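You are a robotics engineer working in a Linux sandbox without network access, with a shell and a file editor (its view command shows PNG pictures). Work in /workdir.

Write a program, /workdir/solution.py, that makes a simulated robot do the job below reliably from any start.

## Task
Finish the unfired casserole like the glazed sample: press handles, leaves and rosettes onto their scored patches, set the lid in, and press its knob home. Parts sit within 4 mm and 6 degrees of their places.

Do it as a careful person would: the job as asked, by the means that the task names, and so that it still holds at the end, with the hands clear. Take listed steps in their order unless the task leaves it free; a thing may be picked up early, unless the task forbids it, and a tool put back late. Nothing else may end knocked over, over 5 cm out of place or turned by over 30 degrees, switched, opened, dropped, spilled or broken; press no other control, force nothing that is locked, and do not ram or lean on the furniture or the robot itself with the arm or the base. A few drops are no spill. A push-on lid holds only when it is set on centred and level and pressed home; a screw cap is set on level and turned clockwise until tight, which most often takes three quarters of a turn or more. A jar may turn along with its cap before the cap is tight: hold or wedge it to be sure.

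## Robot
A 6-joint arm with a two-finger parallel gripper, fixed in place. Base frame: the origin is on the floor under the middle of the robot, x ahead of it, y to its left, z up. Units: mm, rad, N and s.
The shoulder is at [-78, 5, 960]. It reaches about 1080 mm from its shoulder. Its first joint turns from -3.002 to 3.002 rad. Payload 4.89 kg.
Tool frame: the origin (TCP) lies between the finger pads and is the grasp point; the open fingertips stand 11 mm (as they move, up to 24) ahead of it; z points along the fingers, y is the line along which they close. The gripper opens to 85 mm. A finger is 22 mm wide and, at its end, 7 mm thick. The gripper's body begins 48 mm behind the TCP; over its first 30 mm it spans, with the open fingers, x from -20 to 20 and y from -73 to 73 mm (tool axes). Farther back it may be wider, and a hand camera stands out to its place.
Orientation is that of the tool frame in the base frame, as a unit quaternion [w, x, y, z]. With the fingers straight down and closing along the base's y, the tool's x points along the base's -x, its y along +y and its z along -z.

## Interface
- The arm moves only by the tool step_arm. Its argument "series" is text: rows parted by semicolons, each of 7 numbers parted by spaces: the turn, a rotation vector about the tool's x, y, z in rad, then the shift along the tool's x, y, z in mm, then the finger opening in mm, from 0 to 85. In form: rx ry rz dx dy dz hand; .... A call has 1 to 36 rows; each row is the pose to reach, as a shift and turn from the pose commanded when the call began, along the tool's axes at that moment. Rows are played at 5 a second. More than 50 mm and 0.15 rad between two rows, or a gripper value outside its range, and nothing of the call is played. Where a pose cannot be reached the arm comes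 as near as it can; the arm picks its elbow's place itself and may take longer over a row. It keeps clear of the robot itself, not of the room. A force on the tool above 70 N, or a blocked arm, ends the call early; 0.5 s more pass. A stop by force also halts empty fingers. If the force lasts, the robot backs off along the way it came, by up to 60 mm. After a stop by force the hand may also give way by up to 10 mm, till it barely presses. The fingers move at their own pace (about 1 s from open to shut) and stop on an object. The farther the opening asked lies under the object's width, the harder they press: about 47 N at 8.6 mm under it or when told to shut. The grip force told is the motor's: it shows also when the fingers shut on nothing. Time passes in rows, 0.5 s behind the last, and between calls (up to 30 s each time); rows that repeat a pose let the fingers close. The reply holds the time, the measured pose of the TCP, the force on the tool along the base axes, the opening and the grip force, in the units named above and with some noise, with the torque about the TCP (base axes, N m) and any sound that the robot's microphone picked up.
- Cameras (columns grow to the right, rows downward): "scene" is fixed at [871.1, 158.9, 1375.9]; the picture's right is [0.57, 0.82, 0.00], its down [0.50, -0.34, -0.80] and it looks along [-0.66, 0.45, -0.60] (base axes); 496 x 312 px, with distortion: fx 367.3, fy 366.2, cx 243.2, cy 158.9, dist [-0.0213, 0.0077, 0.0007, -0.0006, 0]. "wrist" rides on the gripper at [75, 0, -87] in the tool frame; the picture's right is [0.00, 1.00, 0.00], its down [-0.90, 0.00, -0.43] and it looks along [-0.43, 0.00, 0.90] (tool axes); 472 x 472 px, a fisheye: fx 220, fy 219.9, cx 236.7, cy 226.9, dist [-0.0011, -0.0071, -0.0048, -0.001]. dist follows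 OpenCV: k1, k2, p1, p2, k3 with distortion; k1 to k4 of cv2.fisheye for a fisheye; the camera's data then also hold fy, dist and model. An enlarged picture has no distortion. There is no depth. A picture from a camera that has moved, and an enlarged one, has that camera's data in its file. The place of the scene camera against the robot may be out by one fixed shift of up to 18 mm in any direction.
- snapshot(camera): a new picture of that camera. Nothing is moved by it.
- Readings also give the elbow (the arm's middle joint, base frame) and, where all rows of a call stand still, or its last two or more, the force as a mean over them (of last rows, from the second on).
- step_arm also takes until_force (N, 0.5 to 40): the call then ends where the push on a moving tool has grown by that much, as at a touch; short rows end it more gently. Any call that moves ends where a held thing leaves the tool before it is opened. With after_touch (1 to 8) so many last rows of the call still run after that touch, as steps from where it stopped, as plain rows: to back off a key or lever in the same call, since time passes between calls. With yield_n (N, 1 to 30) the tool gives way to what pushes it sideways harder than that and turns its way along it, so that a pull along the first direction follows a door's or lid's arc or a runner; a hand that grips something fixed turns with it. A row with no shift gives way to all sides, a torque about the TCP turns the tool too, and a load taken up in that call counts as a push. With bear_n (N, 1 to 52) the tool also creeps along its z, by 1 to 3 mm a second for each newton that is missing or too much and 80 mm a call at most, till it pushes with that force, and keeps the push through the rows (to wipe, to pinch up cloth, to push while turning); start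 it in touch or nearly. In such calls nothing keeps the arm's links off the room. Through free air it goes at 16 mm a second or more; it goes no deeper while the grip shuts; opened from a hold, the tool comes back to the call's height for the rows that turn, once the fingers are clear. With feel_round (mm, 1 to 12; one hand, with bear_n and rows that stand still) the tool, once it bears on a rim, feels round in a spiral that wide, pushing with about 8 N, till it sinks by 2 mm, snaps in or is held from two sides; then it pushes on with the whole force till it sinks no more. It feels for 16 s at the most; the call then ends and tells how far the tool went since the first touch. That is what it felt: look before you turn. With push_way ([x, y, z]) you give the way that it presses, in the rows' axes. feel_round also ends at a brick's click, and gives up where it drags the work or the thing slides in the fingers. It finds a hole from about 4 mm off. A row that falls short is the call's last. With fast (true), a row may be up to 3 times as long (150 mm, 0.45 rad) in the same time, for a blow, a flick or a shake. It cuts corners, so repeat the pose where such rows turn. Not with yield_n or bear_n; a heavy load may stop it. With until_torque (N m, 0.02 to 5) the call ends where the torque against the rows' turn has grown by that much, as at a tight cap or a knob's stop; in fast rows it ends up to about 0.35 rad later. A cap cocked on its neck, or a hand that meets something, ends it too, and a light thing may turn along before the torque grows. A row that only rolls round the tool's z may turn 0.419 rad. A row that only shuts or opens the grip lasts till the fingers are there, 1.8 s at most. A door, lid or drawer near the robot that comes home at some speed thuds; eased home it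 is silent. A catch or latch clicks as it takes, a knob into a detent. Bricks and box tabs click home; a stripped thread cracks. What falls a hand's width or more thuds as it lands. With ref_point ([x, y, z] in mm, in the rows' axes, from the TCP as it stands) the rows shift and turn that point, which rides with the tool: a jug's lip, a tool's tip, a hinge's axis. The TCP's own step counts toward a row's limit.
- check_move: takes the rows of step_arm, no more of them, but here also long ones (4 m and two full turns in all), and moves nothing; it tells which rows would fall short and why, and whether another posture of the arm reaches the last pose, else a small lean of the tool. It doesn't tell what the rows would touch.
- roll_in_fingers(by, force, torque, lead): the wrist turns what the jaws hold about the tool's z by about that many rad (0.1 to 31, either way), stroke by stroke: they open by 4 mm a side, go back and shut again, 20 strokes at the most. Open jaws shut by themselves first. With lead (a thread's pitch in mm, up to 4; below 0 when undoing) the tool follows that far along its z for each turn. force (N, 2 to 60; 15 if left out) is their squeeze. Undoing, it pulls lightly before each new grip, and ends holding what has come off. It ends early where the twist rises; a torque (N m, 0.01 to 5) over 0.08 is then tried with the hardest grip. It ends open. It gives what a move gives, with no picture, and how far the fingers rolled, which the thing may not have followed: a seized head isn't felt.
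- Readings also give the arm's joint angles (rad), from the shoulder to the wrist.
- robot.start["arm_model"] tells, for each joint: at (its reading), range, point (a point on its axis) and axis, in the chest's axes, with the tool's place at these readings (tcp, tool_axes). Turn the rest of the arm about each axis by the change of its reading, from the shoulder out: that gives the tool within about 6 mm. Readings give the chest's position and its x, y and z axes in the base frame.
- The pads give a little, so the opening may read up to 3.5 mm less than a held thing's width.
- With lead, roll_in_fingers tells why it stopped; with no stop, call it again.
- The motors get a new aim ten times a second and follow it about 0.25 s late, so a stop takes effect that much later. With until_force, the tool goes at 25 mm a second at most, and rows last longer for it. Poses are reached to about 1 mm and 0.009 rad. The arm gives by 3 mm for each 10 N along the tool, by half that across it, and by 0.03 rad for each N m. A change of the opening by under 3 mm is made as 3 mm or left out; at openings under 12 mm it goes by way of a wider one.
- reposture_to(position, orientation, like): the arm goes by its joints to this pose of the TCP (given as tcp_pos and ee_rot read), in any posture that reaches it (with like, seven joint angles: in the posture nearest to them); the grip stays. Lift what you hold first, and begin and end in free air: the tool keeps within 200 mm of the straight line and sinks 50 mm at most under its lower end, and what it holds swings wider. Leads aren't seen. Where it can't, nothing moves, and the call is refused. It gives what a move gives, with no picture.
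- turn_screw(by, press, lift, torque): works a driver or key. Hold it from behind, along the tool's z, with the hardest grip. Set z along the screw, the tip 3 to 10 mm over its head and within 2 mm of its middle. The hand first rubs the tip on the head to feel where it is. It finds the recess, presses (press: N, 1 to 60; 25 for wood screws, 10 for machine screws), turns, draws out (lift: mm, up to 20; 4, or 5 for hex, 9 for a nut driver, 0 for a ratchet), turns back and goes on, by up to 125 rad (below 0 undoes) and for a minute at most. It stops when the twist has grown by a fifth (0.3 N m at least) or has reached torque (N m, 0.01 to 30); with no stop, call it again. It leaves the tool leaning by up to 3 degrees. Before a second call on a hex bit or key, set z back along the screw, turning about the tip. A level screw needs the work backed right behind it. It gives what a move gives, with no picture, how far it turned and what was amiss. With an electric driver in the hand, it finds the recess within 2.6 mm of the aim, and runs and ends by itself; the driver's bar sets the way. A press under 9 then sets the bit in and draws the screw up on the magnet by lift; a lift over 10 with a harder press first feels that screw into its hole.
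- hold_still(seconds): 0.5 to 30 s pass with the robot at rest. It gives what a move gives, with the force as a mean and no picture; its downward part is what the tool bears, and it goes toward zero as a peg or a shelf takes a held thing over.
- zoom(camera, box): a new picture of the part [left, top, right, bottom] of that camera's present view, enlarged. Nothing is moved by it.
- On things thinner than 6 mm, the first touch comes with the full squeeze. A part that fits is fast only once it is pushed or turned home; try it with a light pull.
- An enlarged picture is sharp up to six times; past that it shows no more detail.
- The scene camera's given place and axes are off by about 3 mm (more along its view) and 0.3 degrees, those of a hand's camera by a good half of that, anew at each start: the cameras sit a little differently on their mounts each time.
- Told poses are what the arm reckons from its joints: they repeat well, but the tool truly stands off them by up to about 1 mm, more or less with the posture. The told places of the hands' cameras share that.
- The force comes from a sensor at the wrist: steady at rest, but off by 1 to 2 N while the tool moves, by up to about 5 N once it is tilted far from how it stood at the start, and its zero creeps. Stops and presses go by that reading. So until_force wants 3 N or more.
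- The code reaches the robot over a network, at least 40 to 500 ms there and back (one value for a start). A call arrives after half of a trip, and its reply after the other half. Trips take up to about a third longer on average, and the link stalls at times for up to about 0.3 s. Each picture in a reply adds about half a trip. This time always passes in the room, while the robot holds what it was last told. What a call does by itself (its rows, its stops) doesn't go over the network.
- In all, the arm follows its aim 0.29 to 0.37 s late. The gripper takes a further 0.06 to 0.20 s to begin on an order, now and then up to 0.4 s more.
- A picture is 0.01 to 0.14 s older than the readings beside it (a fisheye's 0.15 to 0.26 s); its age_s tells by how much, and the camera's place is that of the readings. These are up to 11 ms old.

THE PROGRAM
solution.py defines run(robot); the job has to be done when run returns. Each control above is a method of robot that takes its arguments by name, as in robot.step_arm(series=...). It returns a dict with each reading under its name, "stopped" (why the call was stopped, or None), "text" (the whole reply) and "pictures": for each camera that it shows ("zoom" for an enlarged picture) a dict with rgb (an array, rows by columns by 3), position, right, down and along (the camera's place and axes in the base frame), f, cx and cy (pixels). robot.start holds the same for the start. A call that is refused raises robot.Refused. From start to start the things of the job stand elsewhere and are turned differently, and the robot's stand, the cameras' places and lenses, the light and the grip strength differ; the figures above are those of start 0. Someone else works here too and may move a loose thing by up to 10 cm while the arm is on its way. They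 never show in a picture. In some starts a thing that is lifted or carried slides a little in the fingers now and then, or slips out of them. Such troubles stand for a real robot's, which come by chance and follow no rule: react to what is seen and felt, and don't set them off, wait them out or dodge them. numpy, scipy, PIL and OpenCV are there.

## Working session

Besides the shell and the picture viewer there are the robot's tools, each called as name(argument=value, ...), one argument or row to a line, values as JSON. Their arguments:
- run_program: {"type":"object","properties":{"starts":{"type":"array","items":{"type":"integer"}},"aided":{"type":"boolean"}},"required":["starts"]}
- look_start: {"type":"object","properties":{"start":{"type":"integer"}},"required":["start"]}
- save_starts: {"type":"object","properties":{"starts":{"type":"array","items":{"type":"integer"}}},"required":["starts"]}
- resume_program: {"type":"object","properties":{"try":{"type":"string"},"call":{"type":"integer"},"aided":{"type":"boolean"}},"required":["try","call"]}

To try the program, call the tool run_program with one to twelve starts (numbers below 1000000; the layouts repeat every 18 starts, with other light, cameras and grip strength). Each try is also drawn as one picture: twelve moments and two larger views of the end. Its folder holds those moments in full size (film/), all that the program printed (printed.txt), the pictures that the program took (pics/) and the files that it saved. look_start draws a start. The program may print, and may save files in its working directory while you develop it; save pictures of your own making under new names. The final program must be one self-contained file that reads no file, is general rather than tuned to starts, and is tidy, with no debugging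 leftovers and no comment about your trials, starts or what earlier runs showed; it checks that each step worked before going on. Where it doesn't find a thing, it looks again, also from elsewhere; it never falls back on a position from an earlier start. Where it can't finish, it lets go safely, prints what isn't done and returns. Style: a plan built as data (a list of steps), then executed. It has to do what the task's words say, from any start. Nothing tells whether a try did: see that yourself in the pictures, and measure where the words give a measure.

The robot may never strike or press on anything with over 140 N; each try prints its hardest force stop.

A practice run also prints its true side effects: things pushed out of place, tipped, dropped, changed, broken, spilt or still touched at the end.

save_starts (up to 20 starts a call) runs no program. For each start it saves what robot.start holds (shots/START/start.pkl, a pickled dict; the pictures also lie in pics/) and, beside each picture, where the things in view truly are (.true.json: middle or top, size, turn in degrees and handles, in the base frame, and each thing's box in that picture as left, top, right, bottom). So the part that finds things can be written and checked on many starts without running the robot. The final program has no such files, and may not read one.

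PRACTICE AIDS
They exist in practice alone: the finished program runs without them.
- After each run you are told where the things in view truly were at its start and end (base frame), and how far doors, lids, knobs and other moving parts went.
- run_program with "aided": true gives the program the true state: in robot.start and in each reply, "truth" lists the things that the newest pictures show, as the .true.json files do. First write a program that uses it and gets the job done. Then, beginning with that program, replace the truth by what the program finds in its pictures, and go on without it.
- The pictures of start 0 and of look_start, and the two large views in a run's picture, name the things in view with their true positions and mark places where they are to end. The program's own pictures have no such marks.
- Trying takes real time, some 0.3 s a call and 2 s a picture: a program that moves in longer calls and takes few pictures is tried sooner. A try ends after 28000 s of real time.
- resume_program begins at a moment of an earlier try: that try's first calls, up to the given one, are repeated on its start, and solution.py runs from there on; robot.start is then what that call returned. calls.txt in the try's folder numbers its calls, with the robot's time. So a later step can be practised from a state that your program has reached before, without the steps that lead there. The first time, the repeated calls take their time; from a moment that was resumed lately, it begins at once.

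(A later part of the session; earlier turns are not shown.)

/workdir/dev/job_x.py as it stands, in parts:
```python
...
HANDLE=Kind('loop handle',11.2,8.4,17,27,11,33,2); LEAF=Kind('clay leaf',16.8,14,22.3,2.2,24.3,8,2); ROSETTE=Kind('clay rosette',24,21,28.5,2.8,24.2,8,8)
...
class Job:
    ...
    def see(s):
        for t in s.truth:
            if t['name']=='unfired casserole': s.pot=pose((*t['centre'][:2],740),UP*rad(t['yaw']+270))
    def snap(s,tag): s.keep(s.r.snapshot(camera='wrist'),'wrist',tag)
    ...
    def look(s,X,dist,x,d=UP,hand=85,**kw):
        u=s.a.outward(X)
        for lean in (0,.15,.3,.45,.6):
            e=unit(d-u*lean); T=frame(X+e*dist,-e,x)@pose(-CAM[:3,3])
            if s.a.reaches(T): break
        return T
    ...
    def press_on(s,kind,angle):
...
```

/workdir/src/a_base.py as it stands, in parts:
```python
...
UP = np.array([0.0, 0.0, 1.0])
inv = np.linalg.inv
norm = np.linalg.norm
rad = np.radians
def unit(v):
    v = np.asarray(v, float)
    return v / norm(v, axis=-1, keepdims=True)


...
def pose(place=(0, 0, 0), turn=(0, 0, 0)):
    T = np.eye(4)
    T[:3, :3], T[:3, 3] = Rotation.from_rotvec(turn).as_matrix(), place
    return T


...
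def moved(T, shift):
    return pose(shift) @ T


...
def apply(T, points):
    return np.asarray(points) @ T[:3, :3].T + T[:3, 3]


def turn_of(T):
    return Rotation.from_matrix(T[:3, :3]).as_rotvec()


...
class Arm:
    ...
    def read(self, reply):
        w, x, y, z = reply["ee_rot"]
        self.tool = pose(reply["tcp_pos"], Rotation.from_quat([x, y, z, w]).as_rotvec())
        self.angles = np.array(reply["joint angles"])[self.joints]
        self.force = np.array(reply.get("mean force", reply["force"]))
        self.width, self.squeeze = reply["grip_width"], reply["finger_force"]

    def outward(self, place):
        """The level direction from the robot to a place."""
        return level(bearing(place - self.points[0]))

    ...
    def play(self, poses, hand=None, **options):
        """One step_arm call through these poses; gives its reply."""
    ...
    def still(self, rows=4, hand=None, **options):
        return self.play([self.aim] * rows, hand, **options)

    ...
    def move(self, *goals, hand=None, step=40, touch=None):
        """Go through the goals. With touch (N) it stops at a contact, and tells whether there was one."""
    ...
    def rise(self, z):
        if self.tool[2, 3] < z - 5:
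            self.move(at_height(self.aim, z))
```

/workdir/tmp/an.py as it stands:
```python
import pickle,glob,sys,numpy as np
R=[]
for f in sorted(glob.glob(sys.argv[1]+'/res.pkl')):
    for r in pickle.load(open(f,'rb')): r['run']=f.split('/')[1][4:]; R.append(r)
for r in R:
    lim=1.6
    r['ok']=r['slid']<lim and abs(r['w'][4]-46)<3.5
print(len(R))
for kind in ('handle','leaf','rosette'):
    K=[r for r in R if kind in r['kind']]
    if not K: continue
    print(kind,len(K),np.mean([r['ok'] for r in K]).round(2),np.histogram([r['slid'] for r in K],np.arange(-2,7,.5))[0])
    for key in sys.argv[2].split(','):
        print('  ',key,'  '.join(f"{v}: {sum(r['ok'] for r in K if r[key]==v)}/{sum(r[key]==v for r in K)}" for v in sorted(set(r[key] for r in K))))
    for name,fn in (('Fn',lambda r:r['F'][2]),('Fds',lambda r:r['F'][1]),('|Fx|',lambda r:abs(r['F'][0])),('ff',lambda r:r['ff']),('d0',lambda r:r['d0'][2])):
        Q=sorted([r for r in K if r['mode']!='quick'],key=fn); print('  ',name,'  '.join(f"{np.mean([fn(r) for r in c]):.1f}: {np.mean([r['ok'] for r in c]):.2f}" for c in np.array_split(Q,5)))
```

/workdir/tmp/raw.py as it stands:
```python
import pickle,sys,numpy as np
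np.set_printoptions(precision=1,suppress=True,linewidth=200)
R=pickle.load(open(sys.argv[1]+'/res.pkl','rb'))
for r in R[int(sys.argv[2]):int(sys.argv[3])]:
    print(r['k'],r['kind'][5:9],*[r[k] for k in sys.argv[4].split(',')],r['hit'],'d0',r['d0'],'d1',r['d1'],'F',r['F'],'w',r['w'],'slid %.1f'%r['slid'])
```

```bash
cd /workdir; python3 tmp/an.py 'runs/043_*' run,angle,ratio,D,dwell,mode,rx
```

```text
242
handle 82 0.61 [ 2  8  6 17  6  5  4  2  2  4  9  6  5  0  2  1  0]
   run start0: 13/29  start10: 0/4  start12: 33/40  start8: 4/9
   angle -90.0: 23/39  90.0: 27/43
   ratio 0: 13/23  0.2: 16/30  0.5: 21/29
   D 1.5: 13/24  2.5: 18/28  4: 19/30
   dwell 0: 24/39  3: 26/43
   mode plain: 24/43  quick: 26/39
   rx -2: 6/14  -1: 9/21  0: 17/23  1: 18/24
   Fn 2.0: 0.33  3.4: 0.67  4.2: 0.67  5.6: 0.50  7.4: 0.62
   Fds -2.6: 0.44  -1.2: 0.67  -0.1: 0.56  0.8: 0.75  2.4: 0.38
   |Fx| 0.1: 0.44  0.6: 0.56  1.2: 0.33  1.6: 0.75  2.3: 0.75
   ff 18.1: 0.33  21.6: 0.22  22.7: 0.44  25.3: 0.88  26.3: 1.00
   d0 -0.2: 0.56  0.1: 0.67  0.3: 0.67  0.6: 0.50  0.9: 0.38
leaf 80 0.75 [ 3  1 11 16 15 11  2  0  5  9  6  0  0  0  0  0  0]
   run start0: 16/20  start10: 12/20  start12: 17/20  start8: 15/20
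   angle 54.0: 60/80
   ratio 0: 26/29  0.2: 20/30  0.5: 14/21
   D 1.5: 16/23  2.5: 22/29  4: 22/28
   dwell 0: 31/42  3: 29/38
   mode plain: 27/38  quick: 33/42
   rx -2: 10/18  -1: 13/18  0: 22/24  1: 15/20
   Fn 3.2: 0.62  4.9: 0.50  7.5: 0.75  8.7: 0.86  10.5: 0.86
   Fds -2.2: 0.75  -0.8: 0.62  0.2: 0.62  0.8: 0.86  1.5: 0.71
   |Fx| 0.2: 0.38  0.4: 0.75  1.0: 1.00  1.4: 0.43  2.4: 1.00
   ff 16.7: 0.62  17.5: 0.62  18.1: 0.50  18.6: 0.86  19.0: 1.00
   d0 -0.1: 0.62  0.3: 0.88  0.5: 0.50  0.7: 0.86  1.0: 0.71
rosette 80 0.89 [13 17 14 17  3  1  1  1  7  1  0  0  0  0  0  0  0]
   run start0: 17/20  start10: 17/20  start12: 17/20  start8: 20/20
   angle -18.0: 71/80
   ratio 0: 25/28  0.2: 26/26  0.5: 20/26
   D 1.5: 27/30  2.5: 25/30  4: 19/20
   dwell 0: 38/42  3: 33/38
   mode plain: 35/37  quick: 36/43
   rx -2: 14/16  -1: 19/19  0: 20/22  1: 18/23
   Fn 2.9: 1.00  4.7: 1.00  5.8: 1.00  7.0: 0.71  8.9: 1.00
   Fds -1.1: 0.88  -0.0: 0.88  0.5: 1.00  0.9: 1.00  1.8: 1.00
   |Fx| 0.1: 0.88  0.4: 1.00  0.6: 1.00  1.2: 0.86  2.2: 1.00
   ff 16.5: 1.00  17.2: 0.88  18.1: 1.00  18.5: 1.00  19.0: 0.86
   d0 0.1: 1.00  0.4: 0.75  0.7: 1.00  1.0: 1.00  1.4: 1.00
```

```bash
cd /workdir; python3 tmp/raw.py runs/043_start10 0 4 ratio,D,dwell,mode,rx,ff; python3 tmp/raw.py runs/043_start8 0 9 ratio,D,dwell,mode,rx,ff; python3 tmp/raw.py runs/043_start0 0 29 ratio,D,dwell,mode,rx,ff | cut -d' ' -f1,3-8,10-; ls runs/043_start10/pics/*.png | head -30 | xargs -n1 basename | tr '\n' ' '
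```

```text
0 hand 0 4 0 plain -2 20.3 True d0 [ 0.5 -0.  -0. ] d1 [ 0.2  0.2 -0.7] F [ 0.6 -2.4  6.6] w [ 0.7 -3.9 15.2  0.  45. ] slid 4.1
1 hand 0.2 1.5 0 plain -2 18.4 True d0 [ 0.3 -0.4  0.1] d1 [ 0.1 -1.3 -0.7] F [0.  3.3 1. ] w [ 0.7 -5.6 15.5  0.  39. ] slid 4.4
2 hand 0.5 1.5 3 plain 0 19.5 True d0 [-0.1  0.2  0.5] d1 [-0.3  0.1 -1.1] F [-0.2  0.3  2.5] w [ 0.  -6.1 16.  -0.  20. ] slid 5.7
0 hand 0.2 4 3 quick -2 0.0 True d0 [ 0.1 -0.4 -0.3] d1 [ 0.2  0.4 -4.1] F [ 0.2 -0.2  1.5] w [ 0.   5.1 15.   0.  42. ] slid 5.3
0 hand 0.2 4 3 plain 0 18.0 True d0 [ 0.1 -0.1  0.2] d1 [ 0.3 -0.6 -0.6] F [ 0.7 -0.   6.1] w [ 0.7  0.2 15.3  0.  46. ] slid -0.8
1 hand 0.2 1.5 0 quick -1 0.2 True d0 [-0.1  0.   0.1] d1 [-0.5 -0.1 -1.2] F [0.6 0.3 0.5] w [-0.   0.7 14.8  0.  46. ] slid -0.3
2 hand 0.5 4 3 plain 0 17.5 True d0 [ 0.2 -0.3 -0. ] d1 [ 0.2 -1.  -0.5] F [ 1.7 -4.4  6. ] w [ 0.7  0.2 15.3  0.  46. ] slid -0.2
3 hand 0.2 1.5 0 plain 1 18.2 True d0 [-0.2 -0.7 -0. ] d1 [-0.5 -0.3 -1.2] F [2.5 0.  3.4] w [ 0.7  0.2 15.3  0.  46. ] slid -0.6
4 hand 0 1.5 0 plain -1 17.3 True d0 [0.1 0.2 1.2] d1 [-0.2  0.2 -0.1] F [ 1.  -0.5  2.4] w [ 1.4 -3.4 14.7  0.  44. ] slid 4.1
5 hand 0.2 4 3 quick -1 0.2 True d0 [-0.5 -0.1  0.2] d1 [-0.5 -0.7 -3.4] F [-0.3  1.1  0.6] w [-0.  -5.1 15.   0.  42. ] slid 4.0
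6 hand 0 1.5 0 plain -1 18.5 True d0 [0.2 0.  1. ] d1 [-0.2 -0.3 -0.9] F [0.8 0.5 3.3] w [-0.7 -5.9 17.2  0.  19. ] slid 5.1
0 hand 0.2 4 3 plain -2 22.1 True d0 [ 0.4  0.1 -0.4] d1 [-0.1  0.5 -1.2] F [ 1.6 -1.1  7.3] w [-1.4  3.4 14.7  0.  45. ] slid 3.4
1 hand 0.2 1.5 0 quick -1 0.2 True d0 [-0.1  0.1  0.6] d1 [ 0.2  0.1 -0.6] F [ 0.4 -0.4  0.8] w [-0.   4.4 15.7  0.  34. ] slid 4.3
0 0.5 2.5 3 plain 0 21.5 d0 [ 0.1 -0.3  0.1] d1 [ 0.2 -0.8 -2.2] F [ 0.1 -1.9  3.5] w [ 0.7 -0.5 14.6  0.  46. ] slid 0.2
1 0.5 1.5 3 plain -1 22.6 d0 [ 0.   0.  -0.1] d1 [-0.1 -0.2 -1.5] F [ 0.1 -2.6  1.6] w [ 1.4 -4.4 15.7  0.  44. ] slid 4.2
2 0.2 2.5 3 quick 1 0.2 d0 [-0.  -0.1  0.5] d1 [-0.3 -0.3 -1.9] F [-0.3 -0.5  0.2] w [ 0.7 -3.2 15.9  0.  39. ] slid 2.9
3 0 2.5 0 quick 0 1.0 d0 [ 0.   0.1 -0. ] d1 [ 0.2 -0.1 -1.9] F [ 1.2  0.3 -0.4] w [ 0.7 -3.2 15.9  0.  38. ] slid 3.1
4 0.5 1.5 3 plain 1 17.5 d0 [-0.1 -0.1  0.4] d1 [-0.3 -0.6 -0.7] F [ 0.  -0.5  1.4] w [ 0.  -3.7 16.4  0.  34. ] slid 3.1
5 0.2 4 0 plain -1 18.3 d0 [-0.4 -0.5 -0.2] d1 [ 0.6 -1.8 -2.8] F [0.7 3.8 4.6] w [-2.5 -6.3 14.8 -0.  45. ] slid 3.5
6 0.2 4 3 quick 1 0.1 d0 [0.  0.3 0.4] d1 [ 0.7 -0.3 -3.5] F [-0.5  0.3  1. ] w [-0.3 -1.7 14.4 -0.  46. ] slid 1.4
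7 0.2 4 3 plain -1 22.8 d0 [ 0.  -0.1  0.1] d1 [ 0.3 -0.3 -1. ] F [-0.8 -1.5  5.9] w [ 0.4 -0.5 14.6  0.  46. ] slid 0.2
8 0.2 4 3 plain -2 22.1 d0 [-0.4 -0.   0.7] d1 [ 0.2 -1.2 -3.2] F [-0.3 -0.4  3.2] w [-1.8 -8.6 11.5  0.1 37. ] slid 7.9
0 0.5 4 0 quick 0 0.1 d0 [ 0.2 -0.2  0.1] d1 [ 0.2  2.1 -3.7] F [ 0.5 -0.6  1.1] w [-0.4  0.5 14.6  0.  46. ] slid -1.6
1 0.5 1.5 3 quick -1 0.1 d0 [ 0.3 -0.   0.1] d1 [ 0.3  0.6 -0.9] F [0.3 0.3 0.5] w [ 0.3 -0.  14.1  0.  46. ] slid -0.1
2 0.5 2.5 0 quick 1 0.0 d0 [-0.2  0.4  0.8] d1 [ 0.2  1.  -1.5] F [-0.4 -0.5 -0.2] w [ 0.3 -0.  14.1  0.  46. ] slid -1.0
3 0 2.5 3 plain 0 22.1 d0 [ 0.4 -0.1  0.5] d1 [-0.1 -0.  -0.1] F [2.7 0.1 6. ] w [ 0.3  3.4 14.7  0.  46. ] slid 3.4
4 0 2.5 3 plain -1 21.6 d0 [0.4 0.4 0.2] d1 [ 0.5 -0.3 -2.4] F [1.5 2.  3. ] w [ 1.1  3.9 15.2  0.  46. ] slid 3.2
5 0 4 3 plain 1 21.8 d0 [ 0.4 -0.1  0.4] d1 [ 0.2  0.7 -2.3] F [1.2 0.9 4.9] w [-0.4  3.9 15.2  0.  45. ] slid 2.7
6 0 2.5 0 plain 1 21.1 d0 [-0.7  0.   0.8] d1 [-0.6  1.3 -0.2] F [0.  1.6 4.2] w [ 0.3  3.4 14.7  0.  45. ] slid 2.1
7 0.5 2.5 0 quick 0 0.0 d0 [ 0.3 -0.1  0.3] d1 [ 0.4  0.6 -1.8] F [-0.9 -0.4 -0.5] w [ 1.   2.2 14.9  0.  46. ] slid 1.6
8 0.5 4 0 quick 1 0.1 d0 [0.3 0.2 0.9] d1 [ 0.5  1.9 -1.9] F [ 0.5 -0.1  1.1] w [-0.4 -0.2 15.4  0.  46. ] slid -2.1
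9 0.2 1.5 0 plain -2 22.7 d0 [0.  0.  0.7] d1 [ 0.2  0.  -0.9] F [-0.2 -0.6  2.8] w [ 0.3 -0.7 14.8  0.  46. ] slid -0.2
10 0.2 4 0 quick -2 0.1 d0 [0.1 0.1 1.1] d1 [ 0.4  0.7 -2.4] F [-1.   0.   0.1] w [ 1.   0.5 14.6  0.  46. ] slid -0.2
11 0.2 2.5 0 plain -2 22.6 d0 [ 0.4 -0.2  0.8] d1 [0.6 0.  0.6] F [ 0.4 -3.   3.1] w [-1.1  3.4 14.7  0.  45. ] slid 3.9
12 0.5 4 0 quick -1 0.1 d0 [0.  0.1 0.5] d1 [ 0.2  1.6 -2.5] F [ 0.2 -0.3  0.5] w [ 0.7  2.2 14.9  0.  46. ] slid 0.6
13 0.2 2.5 3 quick 1 0.1 d0 [ 0.4 -0.   0.8] d1 [-0.5  0.5 -1.7] F [-0.7  0.1  0.5] w [ 0.7 -0.2 15.3  0.  46. ] slid -0.7
14 0.5 4 0 plain 1 22.4 d0 [ 0.3  0.  -0.2] d1 [ 0.1  0.1 -0.2] F [ 1.4 -3.   5.1] w [ 1.4  2.7 15.4  0.  45. ] slid 2.6
15 0 1.5 0 quick -1 0.2 d0 [0.1 0.3 0.5] d1 [ 0.1  0.5 -0.5] F [0.  0.1 0.8] w [ 0.7  3.9 15.2  0.  46. ] slid 3.4
16 0 4 3 plain -1 22.2 d0 [0.4 0.1 0.3] d1 [ 0.  -0.  -3.5] F [0.6 1.1 6.4] w [ 0.7  0.5 14.6  0.  46. ] slid 0.5
17 0.2 2.5 0 plain 0 23.2 d0 [-0.3 -0.5  0.8] d1 [-0.3 -0.3  0.6] F [ 1.2 -1.8  3.8] w [ 1.4 -0.7 14.8  0.  46. ] slid 0.1
18 0.2 2.5 3 plain -2 22.6 d0 [ 0.2 -0.1  0.5] d1 [0.  0.2 0.3] F [ 1.5 -2.   5.3] w [ 0.7  3.9 15.2  0.  45. ] slid 3.7
19 0.2 2.5 0 plain -1 22.4 d0 [0.8 0.5 0.3] d1 [ 0.2  1.6 -1.1] F [1.2 1.2 4. ] w [ 1.4  5.1 15.   0.  45. ] slid 3.5
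000_scene.png 000_wrist.png 004_wrist.png 006_zoom.png 009_zoom.png 024_wrist.png 029_wrist.png 037_wrist.png 042_wrist.png 050_wrist.png 055_wrist.png 061_wrist.png 065_zoom.png 067_zoom.png 079_wrist.png 084_wrist.png 091_wrist.png 095_zoom.png 097_zoom.png 109_wrist.png 113_wrist.png 120_wrist.png 125_wrist.png 131_wrist.png 136_wrist.png 143_wrist.png 147_wrist.png 154_wrist.png 158_wrist.png 165_wrist.png 
```

```bash
cd /workdir; cat > dev/x2.py <<'E'
    def where(s,kind,S):
        s.truth=s.r.snapshot(camera='wrist')['truth']; s.see()
        c=[t for t in s.truth if t['name']==kind.name and norm(t['centre']-S[:3,3])<45]
        if not c: return None
        t=c[0]; S=s.seat(); d=apply(inv(S),t['centre'])
        return np.r_[d,0,t['tilt']]
    def trials(s,kind,angle,G,seat,n):
        a=s.a; s.seat=seat; rng=np.random.default_rng(int(abs(s.r.start['tcp_pos'][0])*100)+len(s.res)+SEED); G0=G; grip=kind.grip; ahead=11; roll=0
        for k in range(n):
            T={key:v[rng.integers(len(v))] for key,v in FACT.items()}
            S=seat(); nrm=S[:3,2]; down=unit(nrm-UP*np.sqrt(2)); sg=np.sign(S[:3,1]@down)
            Gk=pose((0,0,27),(-rad(roll)*sg,0,0))@pose((0,0,-27))@G
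            Sx=S@pose(turn=(rad(T['rx'])*sg,0,0))
            a.move(Sx@pose((0,0,8 if k==0 else 4))@Gk); o=a.still(3); f0=a.force; t0=np.array(o['wrist_torque'])
            hit=a.move(Sx@pose((0,0,-8))@Gk,step=0.5,touch=2); d0=(inv(S)@a.tool@inv(Gk))[:3,3]
            P=moved(a.aim,unit(-nrm+T['ratio']*down)*T['D'])
            if T['mode']=='quick':
                steps=inv(a.aim)@P; row=lambda h:" ".join(f"{v:.4f}" for v in (*turn_of(steps),*steps[:3,3],h))
                o=s.r.step_arm(series=';'.join([row(a.hand)]*2+[row(T['ease'])]*4)); a.read(o); a.aim=P; a.hand=T['ease']
            else: o=a.play([P]*4); a.still(4,T['ease'])
            F=np.array(o.get('mean force',o['force']))-f0; tq=np.array(o['wrist_torque'])-t0; B=np.array([S[:3,0],down,nrm]); ff=o['finger_force']
            d1=(inv(S)@a.tool@inv(Gk))[:3,3]
            w=s.where(kind,S)
            if w is None: print('gone'); return
            hand=apply(inv(seat()),apply(a.tool@inv(Gk),(0,0,27))); slid=(w[1]-hand[1])*sg
            s.res.append(dict(T,kind=kind.name,angle=np.degrees(angle),k=k,hit=hit,d0=d0,d1=d1,F=B@F,tq=B@tq,ff=ff,w=w,slid=slid,sg=sg,grip=grip,ahead=ahead,roll=roll,lean=np.degrees(np.arccos(-G[2,2]))))
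            if k==n-1: break
            grip=GR[rng.integers(len(GR))]; ahead=AH[rng.integers(len(AH))]; G=G0@pose((0,0,11-ahead))
            a.play([seat()@pose((w[0]*(abs(w[0])>1),hand[1],0.3))@G]*3); a.still(5,grip)
            if a.width<kind.width-4: print('lost'); return
            a.move(moved(a.tool,nrm*4)); w=s.where(kind,S); roll=45.3-w[4]; roll=roll*(abs(roll)>1)
        a.move(moved(a.tool,nrm*40))
N=28; SEED=3; GR=[8.4,6.8,4.5]; AH=[5,11,18]
FACT=dict(ratio=[.1,.4,.8],D=[2.5,4],mode=['plain','quick'],rx=[-1,0,1,2,3],ease=[16,18])
def run(robot):
    j=Job(robot); j.res=[]; j.see(); j.all=robot.start['truth']; a=j.a
    try:
        X=np.array([300,600,740.]); a.rise(1050); a.move(j.look(X,480,-a.outward(X))); j.snap('o'); j.all=j.truth+j.all
        for kind,ang in ((HANDLE,-90),(HANDLE,90)):
            try: j.press_on(kind,rad(ang))
            except (Trouble,TypeError) as e: print(e); a.move(moved(a.aim,UP*60))
    finally: pickle.dump(j.res,open('res.pkl','wb'))
E
cat src/a_base.py dev/job_x.py dev/x2.py > solution.py
```

```text
(no output)
```

run_program(
  starts=[0,8,10,12,13],
  aided=true,
)

```text
start 0: the program ran to its end; ended at 266 s after 172 calls; force stops 0; side effects: none; picture: runs/044_start0/film.png
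truly, at the start (base frame, mm): loop handle middle [552.0, 565.0, 780.0], turned 46.0 degrees; loop handle middle [609.0, 509.0, 780.0], turned 46.0 degrees; clay leaf middle [496.0, 508.0, 769.0], turned -44.0 degrees; clay leaf middle [553.0, 452.0, 769.0], turned -44.0 degrees; clay rosette middle [440.0, 451.0, 769.0], turned -44.0 degrees; clay rosette middle [497.0, 395.0, 769.0], turned -44.0 degrees; knobless lid middle [312.0, 963.0, 757.0], turned -47.0 degrees; clay knob middle [166.0, 647.0, 754.0], turned -64.0 degrees
truly, at the end (base frame, mm): loop handle middle [226.0, 924.0, 747.0], turned 75.0 degrees; loop handle middle [454.0, 564.0, 747.0], turned -134.0 degrees; clay leaf middle [496.0, 508.0, 769.0], turned -44.0 degrees; clay leaf middle [553.0, 452.0, 769.0], turned -44.0 degrees; clay rosette middle [440.0, 451.0, 769.0], turned -44.0 degrees; clay rosette middle [497.0, 395.0, 769.0], turned -44.0 degrees; knobless lid middle [312.0, 963.0, 757.0], turned -47.0 degrees; clay knob middle [166.0, 647.0, 754.0], turned -64.0 degrees; unfired casserole middle [386.0, 673.0, 803.0], turned -45.0 degrees; slate slab middle [525.0, 480.0, 752.0], turned -44.0 degrees; glazed sample middle [527.0, 986.0, 929.0], turned -45.0 degrees; sample plinth middle [527.0, 986.0, 795.0], turned -45.0 degrees
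truly, parts that move: brown carton left top flap turns from 90 (shut) to 0 (open) degrees: 0 at the start, 0 to 0 on the way, 0 at the end; brown carton left wall turns from 90 (shut) to 0 (open) degrees: 2 at the start, 2 to 2 on the way, 2 at the end; brown carton left bottom flap turns from 90 (shut) to 0 (open) degrees: 0 at the start, 0 to 0 on the way, 0 at the end
a pose is out of reach
lost

start 8: the program ran to its end; ended at 221 s after 133 calls; force stops 0; side effects: none; picture: runs/044_start8/film.png
truly, at the start (base frame, mm): loop handle middle [489.0, 575.0, 780.0], turned 44.0 degrees; loop handle middle [545.0, 518.0, 780.0], turned 44.0 degrees; clay leaf middle [432.0, 519.0, 769.0], turned -46.0 degrees; clay leaf middle [488.0, 462.0, 769.0], turned -46.0 degrees; clay rosette middle [375.0, 463.0, 769.0], turned -46.0 degrees; clay rosette middle [431.0, 406.0, 769.0], turned -46.0 degrees; knobless lid middle [152.0, 845.0, 757.0], turned -50.0 degrees; clay knob middle [105.0, 686.0, 754.0], turned -137.0 degrees; slate slab middle [460.0, 491.0, 752.0], turned -46.0 degrees; unfired casserole middle [315.0, 675.0, 803.0], turned -45.0 degrees
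truly, at the end (base frame, mm): loop handle middle [199.0, 770.0, 748.0], turned -2.0 degrees; loop handle middle [397.0, 571.0, 747.0], turned 44.0 degrees; clay leaf middle [432.0, 519.0, 769.0], turned -46.0 degrees; clay leaf middle [488.0, 462.0, 769.0], turned -46.0 degrees; clay rosette middle [375.0, 463.0, 769.0], turned -46.0 degrees; clay rosette middle [431.0, 406.0, 769.0], turned -46.0 degrees; knobless lid middle [152.0, 845.0, 757.0], turned -50.0 degrees; clay knob middle [105.0, 686.0, 754.0], turned -137.0 degrees; unfired casserole middle [316.0, 674.0, 803.0], turned -45.0 degrees; slate slab middle [460.0, 491.0, 752.0], turned -46.0 degrees; red tape gun middle [633.0, 342.0, 769.0], turned 55.0 degrees; glazed sample middle [456.0, 986.0, 929.0], turned -45.0 degrees; sample plinth middle [456.0, 986.0, 795.0], turned -45.0 degrees
truly, parts that move: brown carton left top flap turns from 90 (shut) to 0 (open) degrees: 0 at the start, 0 to 0 on the way, 0 at the end; brown carton left wall turns from 90 (shut) to 0 (open) degrees: 2 at the start, 2 to 2 on the way, 2 at the end
'NoneType' object is not subscriptable
'NoneType' object is not subscriptable

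start 10: the program ran to its end; ended at 828 s after 529 calls; force stops 0; side effects: none; picture: runs/044_start10/film.png
truly, at the start (base frame, mm): loop handle middle [555.0, 568.0, 780.0], turned 41.0 degrees; loop handle middle [607.0, 508.0, 780.0], turned 41.0 degrees; clay leaf middle [494.0, 516.0, 769.0], turned -49.0 degrees; clay leaf middle [546.0, 455.0, 769.0], turned -49.0 degrees; clay rosette middle [434.0, 464.0, 769.0], turned -49.0 degrees; clay rosette middle [486.0, 403.0, 769.0], turned -49.0 degrees; knobless lid middle [301.0, 934.0, 757.0], turned 103.0 degrees; clay knob middle [143.0, 748.0, 754.0], turned -154.0 degrees; white witness cone middle [33.0, 839.0, 774.0], turned -45.0 degrees
truly, at the end (base frame, mm): loop handle middle [480.0, 582.0, 752.0], turned 48.0 degrees; clay leaf middle [494.0, 516.0, 769.0], turned -49.0 degrees; clay leaf middle [546.0, 455.0, 769.0], turned -49.0 degrees; clay rosette middle [434.0, 464.0, 769.0], turned -49.0 degrees; clay rosette middle [486.0, 403.0, 769.0], turned -49.0 degrees; knobless lid middle [301.0, 934.0, 757.0], turned 103.0 degrees; clay knob middle [143.0, 748.0, 754.0], turned -154.0 degrees; unfired casserole middle [390.0, 665.0, 803.0], turned -44.0 degrees; slate slab middle [520.0, 486.0, 752.0], turned -49.0 degrees; red tape gun middle [704.0, 342.0, 769.0], turned 55.0 degrees; glazed sample middle [527.0, 986.0, 929.0], turned -45.0 degrees; sample plinth middle [527.0, 986.0, 795.0], turned -45.0 degrees
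truly, parts that move: brown carton left top flap turns from 90 (shut) to 0 (open) degrees: 0 at the start, 0 to 0 on the way, 0 at the end; brown carton left wall turns from 90 (shut) to 0 (open) degrees: 2 at the start, 2 to 2 on the way, 2 at the end
moved late
lost

start 12: the program crashed; ended at 234 s after 160 calls; force stops 0; side effects: none; picture: runs/044_start12/film.png
truly, at the start (base frame, mm): loop handle middle [497.0, 464.0, 780.0], turned 44.0 degrees; loop handle middle [552.0, 407.0, 780.0], turned 44.0 degrees; clay leaf middle [439.0, 409.0, 769.0], turned -46.0 degrees; clay leaf middle [495.0, 351.0, 769.0], turned -46.0 degrees; clay rosette middle [382.0, 353.0, 769.0], turned -46.0 degrees; clay rosette middle [437.0, 296.0, 769.0], turned -46.0 degrees; knobless lid middle [277.0, 818.0, 757.0], turned 151.0 degrees; clay knob middle [201.0, 676.0, 754.0], turned -179.0 degrees; white witness cone middle [-3.0, 733.0, 774.0], turned -45.0 degrees
truly, at the end (base frame, mm): loop handle middle [277.0, 637.0, 844.0], turned 46.0 degrees; loop handle middle [552.0, 407.0, 780.0], turned 44.0 degrees; clay leaf middle [439.0, 409.0, 769.0], turned -46.0 degrees; clay leaf middle [495.0, 351.0, 769.0], turned -46.0 degrees; clay rosette middle [382.0, 353.0, 769.0], turned -46.0 degrees; clay rosette middle [437.0, 296.0, 769.0], turned -46.0 degrees; knobless lid middle [277.0, 818.0, 757.0], turned 151.0 degrees; clay knob middle [201.0, 676.0, 754.0], turned -179.0 degrees; unfired casserole middle [347.0, 570.0, 803.0], turned -44.0 degrees; dark cone rack middle [21.0, 757.0, 748.0], turned 45.0 degrees; white witness cone middle [-3.0, 733.0, 774.0], turned -45.0 degrees; little red pot middle [122.0, 924.0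, 769.0], turned -45.0 degrees; glazed sample middle [491.0, 880.0, 929.0], turned -45.0 degrees; sample plinth middle [491.0, 880.0, 795.0], turned -45.0 degrees; little red lid middle [-4.0, 859.0, 753.0], turned -45.0 degrees; slate slab middle [467.0, 380.0, 752.0], turned -46.0 degrees
Traceback (most recent call last):
  File "solution.py", line 318, in run
    try: j.press_on(kind,rad(ang))
         ~~~~~~~~~~^^^^^^^^^^^^^^^
  File "solution.py", line 278, in press_on
    s.trials(kind,angle,G,seat,N)
    ~~~~~~~~^^^^^^^^^^^^^^^^^^^^^
  File "solution.py", line 307, in trials
    a.play([seat()@pose((w[0]*(abs(w[0])>1),hand[1],0.3))@G]*3); a.still(5,grip)
    ~~~~~~^^^^^^^^^^^^^^^^^^^^^^^^^^^^^^^^^^^^^^^^^^^^^^^^^^^^^
  File "solution.py", line 143, in play
    reply = self.robot.step_arm(series=";".join(rows), **options)
Refused: row 1 steps farther than a row can; nothing moved

start 13: the program crashed; ended at 114 s after 66 calls; force stops 0; side effects: none; picture: runs/044_start13/film.png
truly, at the start (base frame, mm): loop handle middle [444.0, 605.0, 780.0], turned 45.0 degrees; loop handle middle [500.0, 548.0, 780.0], turned 45.0 degrees; clay leaf middle [387.0, 548.0, 769.0], turned -45.0 degrees; clay leaf middle [444.0, 491.0, 769.0], turned -45.0 degrees; clay rosette middle [331.0, 491.0, 769.0], turned -45.0 degrees; clay rosette middle [387.0, 435.0, 769.0], turned -45.0 degrees; knobless lid middle [164.0, 916.0, 757.0], turned 65.0 degrees; clay knob middle [57.0, 639.0, 754.0], turned -125.0 degrees; slate slab middle [416.0, 520.0, 752.0], turned -45.0 degrees; unfired casserole middle [244.0, 675.0, 803.0], turned -45.0 degrees; red tape gun middle [562.0, 342.0, 769.0], turned 55.0 degrees
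truly, at the end (base frame, mm): loop handle middle [173.0, 746.0, 844.0], turned 47.0 degrees; loop handle middle [500.0, 548.0, 780.0], turned 45.0 degrees; clay leaf middle [387.0, 548.0, 769.0], turned -45.0 degrees; clay leaf middle [444.0, 491.0, 769.0], turned -45.0 degrees; clay rosette middle [387.0, 435.0, 769.0], turned -45.0 degrees; knobless lid middle [164.0, 916.0, 757.0], turned 65.0 degrees; clay knob middle [57.0, 639.0, 754.0], turned -125.0 degrees; unfired casserole middle [243.0, 676.0, 803.0], turned -45.0 degrees; little red pot middle [16.0, 1030.0, 769.0], turned -45.0 degrees; glazed sample middle [385.0, 986.0, 929.0], turned -45.0 degrees; sample plinth middle [385.0, 986.0, 795.0], turned -45.0 degrees; slate slab middle [416.0, 520.0, 752.0], turned -45.0 degrees
Traceback (most recent call last):
  File "solution.py", line 318, in run
    try: j.press_on(kind,rad(ang))
         ~~~~~~~~~~^^^^^^^^^^^^^^^
  File "solution.py", line 278, in press_on
    s.trials(kind,angle,G,seat,N)
    ~~~~~~~~^^^^^^^^^^^^^^^^^^^^^
  File "solution.py", line 307, in trials
    a.play([seat()@pose((w[0]*(abs(w[0])>1),hand[1],0.3))@G]*3); a.still(5,grip)
    ~~~~~~^^^^^^^^^^^^^^^^^^^^^^^^^^^^^^^^^^^^^^^^^^^^^^^^^^^^^
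  File "solution.py", line 143, in play
    reply = self.robot.step_arm(series=";".join(rows), **options)
Refused: row 1 steps farther than a row can; nothing moved
```

```bash
cd /workdir; sed -i "s/lim=1.6/lim=1.2/" tmp/an.py; python3 tmp/an.py 'runs/044_*' run,angle,ratio,D,mode,rx,ease,grip,ahead,roll
```

```text
103
handle 103 0.77 [ 7 11 11 24 17  8  5  2  4  7  3  2  1  1  0  0  0]
   run start0: 10/16  start10: 44/53  start12: 12/16  start13: 4/6  start8: 9/12
   angle -90.0: 44/56  90.0: 35/47
   ratio 0.1: 20/32  0.4: 35/40  0.8: 24/31
   D 2.5: 35/50  4: 44/53
   mode plain: 38/52  quick: 41/51
   rx -1: 12/15  0: 17/20  1: 22/26  2: 15/20  3: 13/22
   ease 16: 35/50  18: 44/53
   grip 4.5: 14/22  6.8: 25/31  8.4: 40/50
   ahead 5: 27/34  11: 28/39  18: 24/30
   roll 0: 66/88  3.299999999999997: 1/1  4.299999999999997: 2/2  5.299999999999997: 3/5  6.299999999999997: 4/4  7.299999999999997: 1/1  17.299999999999997: 1/1  18.299999999999997: 1/1
   Fn 3.0: 0.73  3.9: 0.64  4.9: 0.80  6.0: 0.80  8.2: 0.70
   Fds -4.3: 0.73  -2.1: 0.82  -1.2: 0.70  -0.4: 0.80  1.0: 0.60
   |Fx| 0.3: 0.64  0.6: 1.00  1.0: 0.80  1.6: 0.60  2.7: 0.60
   ff 17.5: 0.91  20.1: 0.82  21.2: 0.70  22.9: 0.50  27.7: 0.70
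   d0 -0.1: 0.91  0.2: 0.55  0.5: 0.80  0.7: 0.50  1.1: 0.90
```

```bash
cd /workdir; ls; ls dev src tmp; cat src/a_base.py
```

```text
dev
pics
runs
shots
solution.py
src
start0
tmp
dev:
common.py
e1.py
e10.py
e11.py
e12.py
e13.py
e14.py
e15.py
e16.py
e17.py
e18.py
e19.py
e2.py
e20.py
e21.py
e22.py
e23.py
e3.py
e4.py
e5.py
e6.py
e7.py
e8.py
e9.py
job1.py
job_x.py
lib0.py
lib1.py
s1.py
trial.py
x1.py
x2.py

src:
a_base.py

tmp:
a.png
an.py
b.png
fing.py
geo1.py
geo2.py
geo3.py
m.png
m0.png
m1.png
mont.py
raw.py
reach.py
show.py
t1.py
"""Finish the unfired casserole: press on handles, leaves and rosettes, set the lid in, press its knob home.

Lengths are in mm, angles in rad unless said otherwise, and poses are 4 x 4 matrices in the base frame.
"""
from dataclasses import dataclass

import cv2
import numpy as np
from scipy import ndimage
from scipy.optimize import least_squares
from scipy.spatial.transform import Rotation

# ---------------------------------------------------------------- geometry

UP = np.array([0.0, 0.0, 1.0])
inv = np.linalg.inv
norm = np.linalg.norm
rad = np.radians


def unit(v):
    v = np.asarray(v, float)
    return v / norm(v, axis=-1, keepdims=True)


def level(angle):
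    """Level unit vector(s) with this bearing."""
    return np.stack([np.cos(angle), np.sin(angle), np.zeros_like(angle, float)], -1)


def bearing(v):
    return np.arctan2(v[1], v[0])


def wrap(angle, period=2 * np.pi):
    return (angle + period / 2) % period - period / 2


def pose(place=(0, 0, 0), turn=(0, 0, 0)):
    T = np.eye(4)
    T[:3, :3], T[:3, 3] = Rotation.from_rotvec(turn).as_matrix(), place
    return T


def frame(place, z, x):
    """The pose at place with this z axis, and its x axis as near to x as can be."""
    z = unit(z)
    y = unit(np.cross(z, x))
    T = pose(place)
    T[:3, :3] = np.column_stack([np.cross(y, z), y, z])
    return T


def moved(T, shift):
    return pose(shift) @ T


def at_height(T, z):
    return moved(T, UP * (z - T[2, 3]))


def apply(T, points):
    return np.asarray(points) @ T[:3, :3].T + T[:3, 3]


def turn_of(T):
    return Rotation.from_matrix(T[:3, :3]).as_rotvec()


# ---------------------------------------------------------------- arm


class Trouble(Exception):
    """A step did not work out; it may be tried again."""


class Slipped(Trouble):
    """The held thing has left the fingers."""


class Arm:
    """Moves the tool through poses, and knows which poses it can reach."""

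    def __init__(self, robot):
        self.robot = robot
        start, model = robot.start, robot.start["arm_model"]
        chest = pose(start["chest position"])
        chest[:3, :3] = np.transpose(start["chest axes"])
        self.joints = [i for i, axis in enumerate(model["axis"]) if norm(axis) > 0.5]
        self.zero = np.array(model["at"])[self.joints]
        self.limits = np.array(model["range"])[self.joints]
        self.points = apply(chest, model["point"])[self.joints]
        self.axes = unit(np.array(model["axis"])[self.joints] @ chest[:3, :3].T)
        self.home = chest @ frame(model["tcp"], model["tool_axes"][2], model["tool_axes"][0])
        self.read(start)
        self.aim, self.hand = self.tool, 85.0

    def read(self, reply):
        w, x, y, z = reply["ee_rot"]
        self.tool = pose(reply["tcp_pos"], Rotation.from_quat([x, y, z, w]).as_rotvec())
        self.angles = np.array(reply["joint angles"])[self.joints]
        self.force = np.array(reply.get("mean force", reply["force"]))
        self.width, self.squeeze = reply["grip_width"], reply["finger_force"]

    def outward(self, place):
        """The level direction from the robot to a place."""
        return level(bearing(place - self.points[0]))

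    def forward(self, angles):
        """The tool's pose at these joint angles, and its Jacobian."""
        T, axes, points = np.eye(4), [], []
        for axis, point, angle in zip(self.axes, self.points, angles - self.zero):
            axes.append(T[:3, :3] @ axis)
            points.append(apply(T, point))
            T = T @ pose(point, axis * angle) @ pose(-point)
        T = T @ self.home
        return T, np.hstack([np.cross(axes, T[:3, 3] - points), 300 * np.array(axes)]).T

    def solve(self, goal):
        """Joint angles for a pose in the arm's present posture, or None."""
        angles = self.angles.copy()
        for _ in range(50):
            T, jacobian = self.forward(angles)
            error = np.r_[goal[:3, 3] - T[:3, 3], 300 * turn_of(goal @ inv(T))]
            if norm(error) < 0.3:
                angles[-1] = wrap(angles[-1])
                return angles if abs(angles[-1]) < self.limits[-1, 1] - 0.05 else None
            step = np.linalg.solve(jacobian.T @ jacobian + 25 * np.eye(6), jacobian.T @ error)
            angles += step / max(1, abs(step).max() / 0.35)
            angles[:-1] = np.clip(angles[:-1], *self.limits[:-1].T)
        return None

    def reaches(self, *goals, spare=15):
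        """Whether all these poses can be reached, with some reach to spare."""
        return all(self.solve(moved(T, self.outward(T[:3, 3]) * extra)) is not None
                   for T in goals for extra in (spare, 0))

    def play(self, poses, hand=None, **options):
        """One step_arm call through these poses; gives its reply."""
        self.hand = self.hand if hand is None else hand
        steps = [inv(self.aim) @ T for T in poses]
        rows = (" ".join(f"{v:.4f}" for v in (*turn_of(S), *S[:3, 3], self.hand)) for S in steps)
        reply = self.robot.step_arm(series=";".join(rows), **options)
        self.read(reply)
        self.aim = self.tool if reply["stopped"] or "bear_n" in options else poses[-1]
        if "left the tool" in (reply["stopped"] or ""):
            raise Slipped("it slipped out of the fingers")
        return reply

    def still(self, rows=4, hand=None, **options):
        return self.play([self.aim] * rows, hand, **options)

    def path(self, goals, step):
        """Rows along straight lines through the goals; wide turns go the way that the joints allow."""
        rows, last, angles = [], self.aim, self.angles
        for goal in goals:
            turn = turn_of(inv(last) @ goal)
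            count = int(np.ceil(max(norm(goal[:3, 3] - last[:3, 3]) / step, norm(turn) / 0.12, 1)))
            ends = self.solve(goal)
            if ends is None:
                raise Trouble("a pose is out of reach")
            by_joints = abs(ends - angles).max() > 0.4
            if by_joints:
                count = max(count, int(np.ceil(abs(ends - angles).sum() / 0.1)))
            for share in np.arange(1, count) / count:
                T = self.forward(angles + (ends - angles) * share)[0] if by_joints else last @ pose(turn=turn * share)
                T[:3, 3] = last[:3, 3] + (goal[:3, 3] - last[:3, 3]) * share
                rows.append(T)
            rows.append(goal)
            last, angles = goal, ends
        return rows

    def move(self, *goals, hand=None, step=40, touch=None):
        """Go through the goals. With touch (N) it stops at a contact, and tells whether there was one."""
        rows = self.path(goals, step) + [goals[-1]]
        options = {"until_force": touch} if touch else {}
        for first in range(0, len(rows), 36):
            stopped = self.play(rows[first:first + 36], hand, **options)["stopped"]
            if stopped and touch:
                return True
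            if stopped:
                raise Trouble(f"the arm was stopped: {stopped}")
        miss = self.tool[:3, 3] - self.aim[:3, 3]
        if norm(miss) > 6:
            self.aim = self.tool
            raise Trouble("the arm fell short")
        self.aim = moved(self.aim, miss / 2)
        return False

    def rise(self, z):
        if self.tool[2, 3] < z - 5:
            self.move(at_height(self.aim, z))
```

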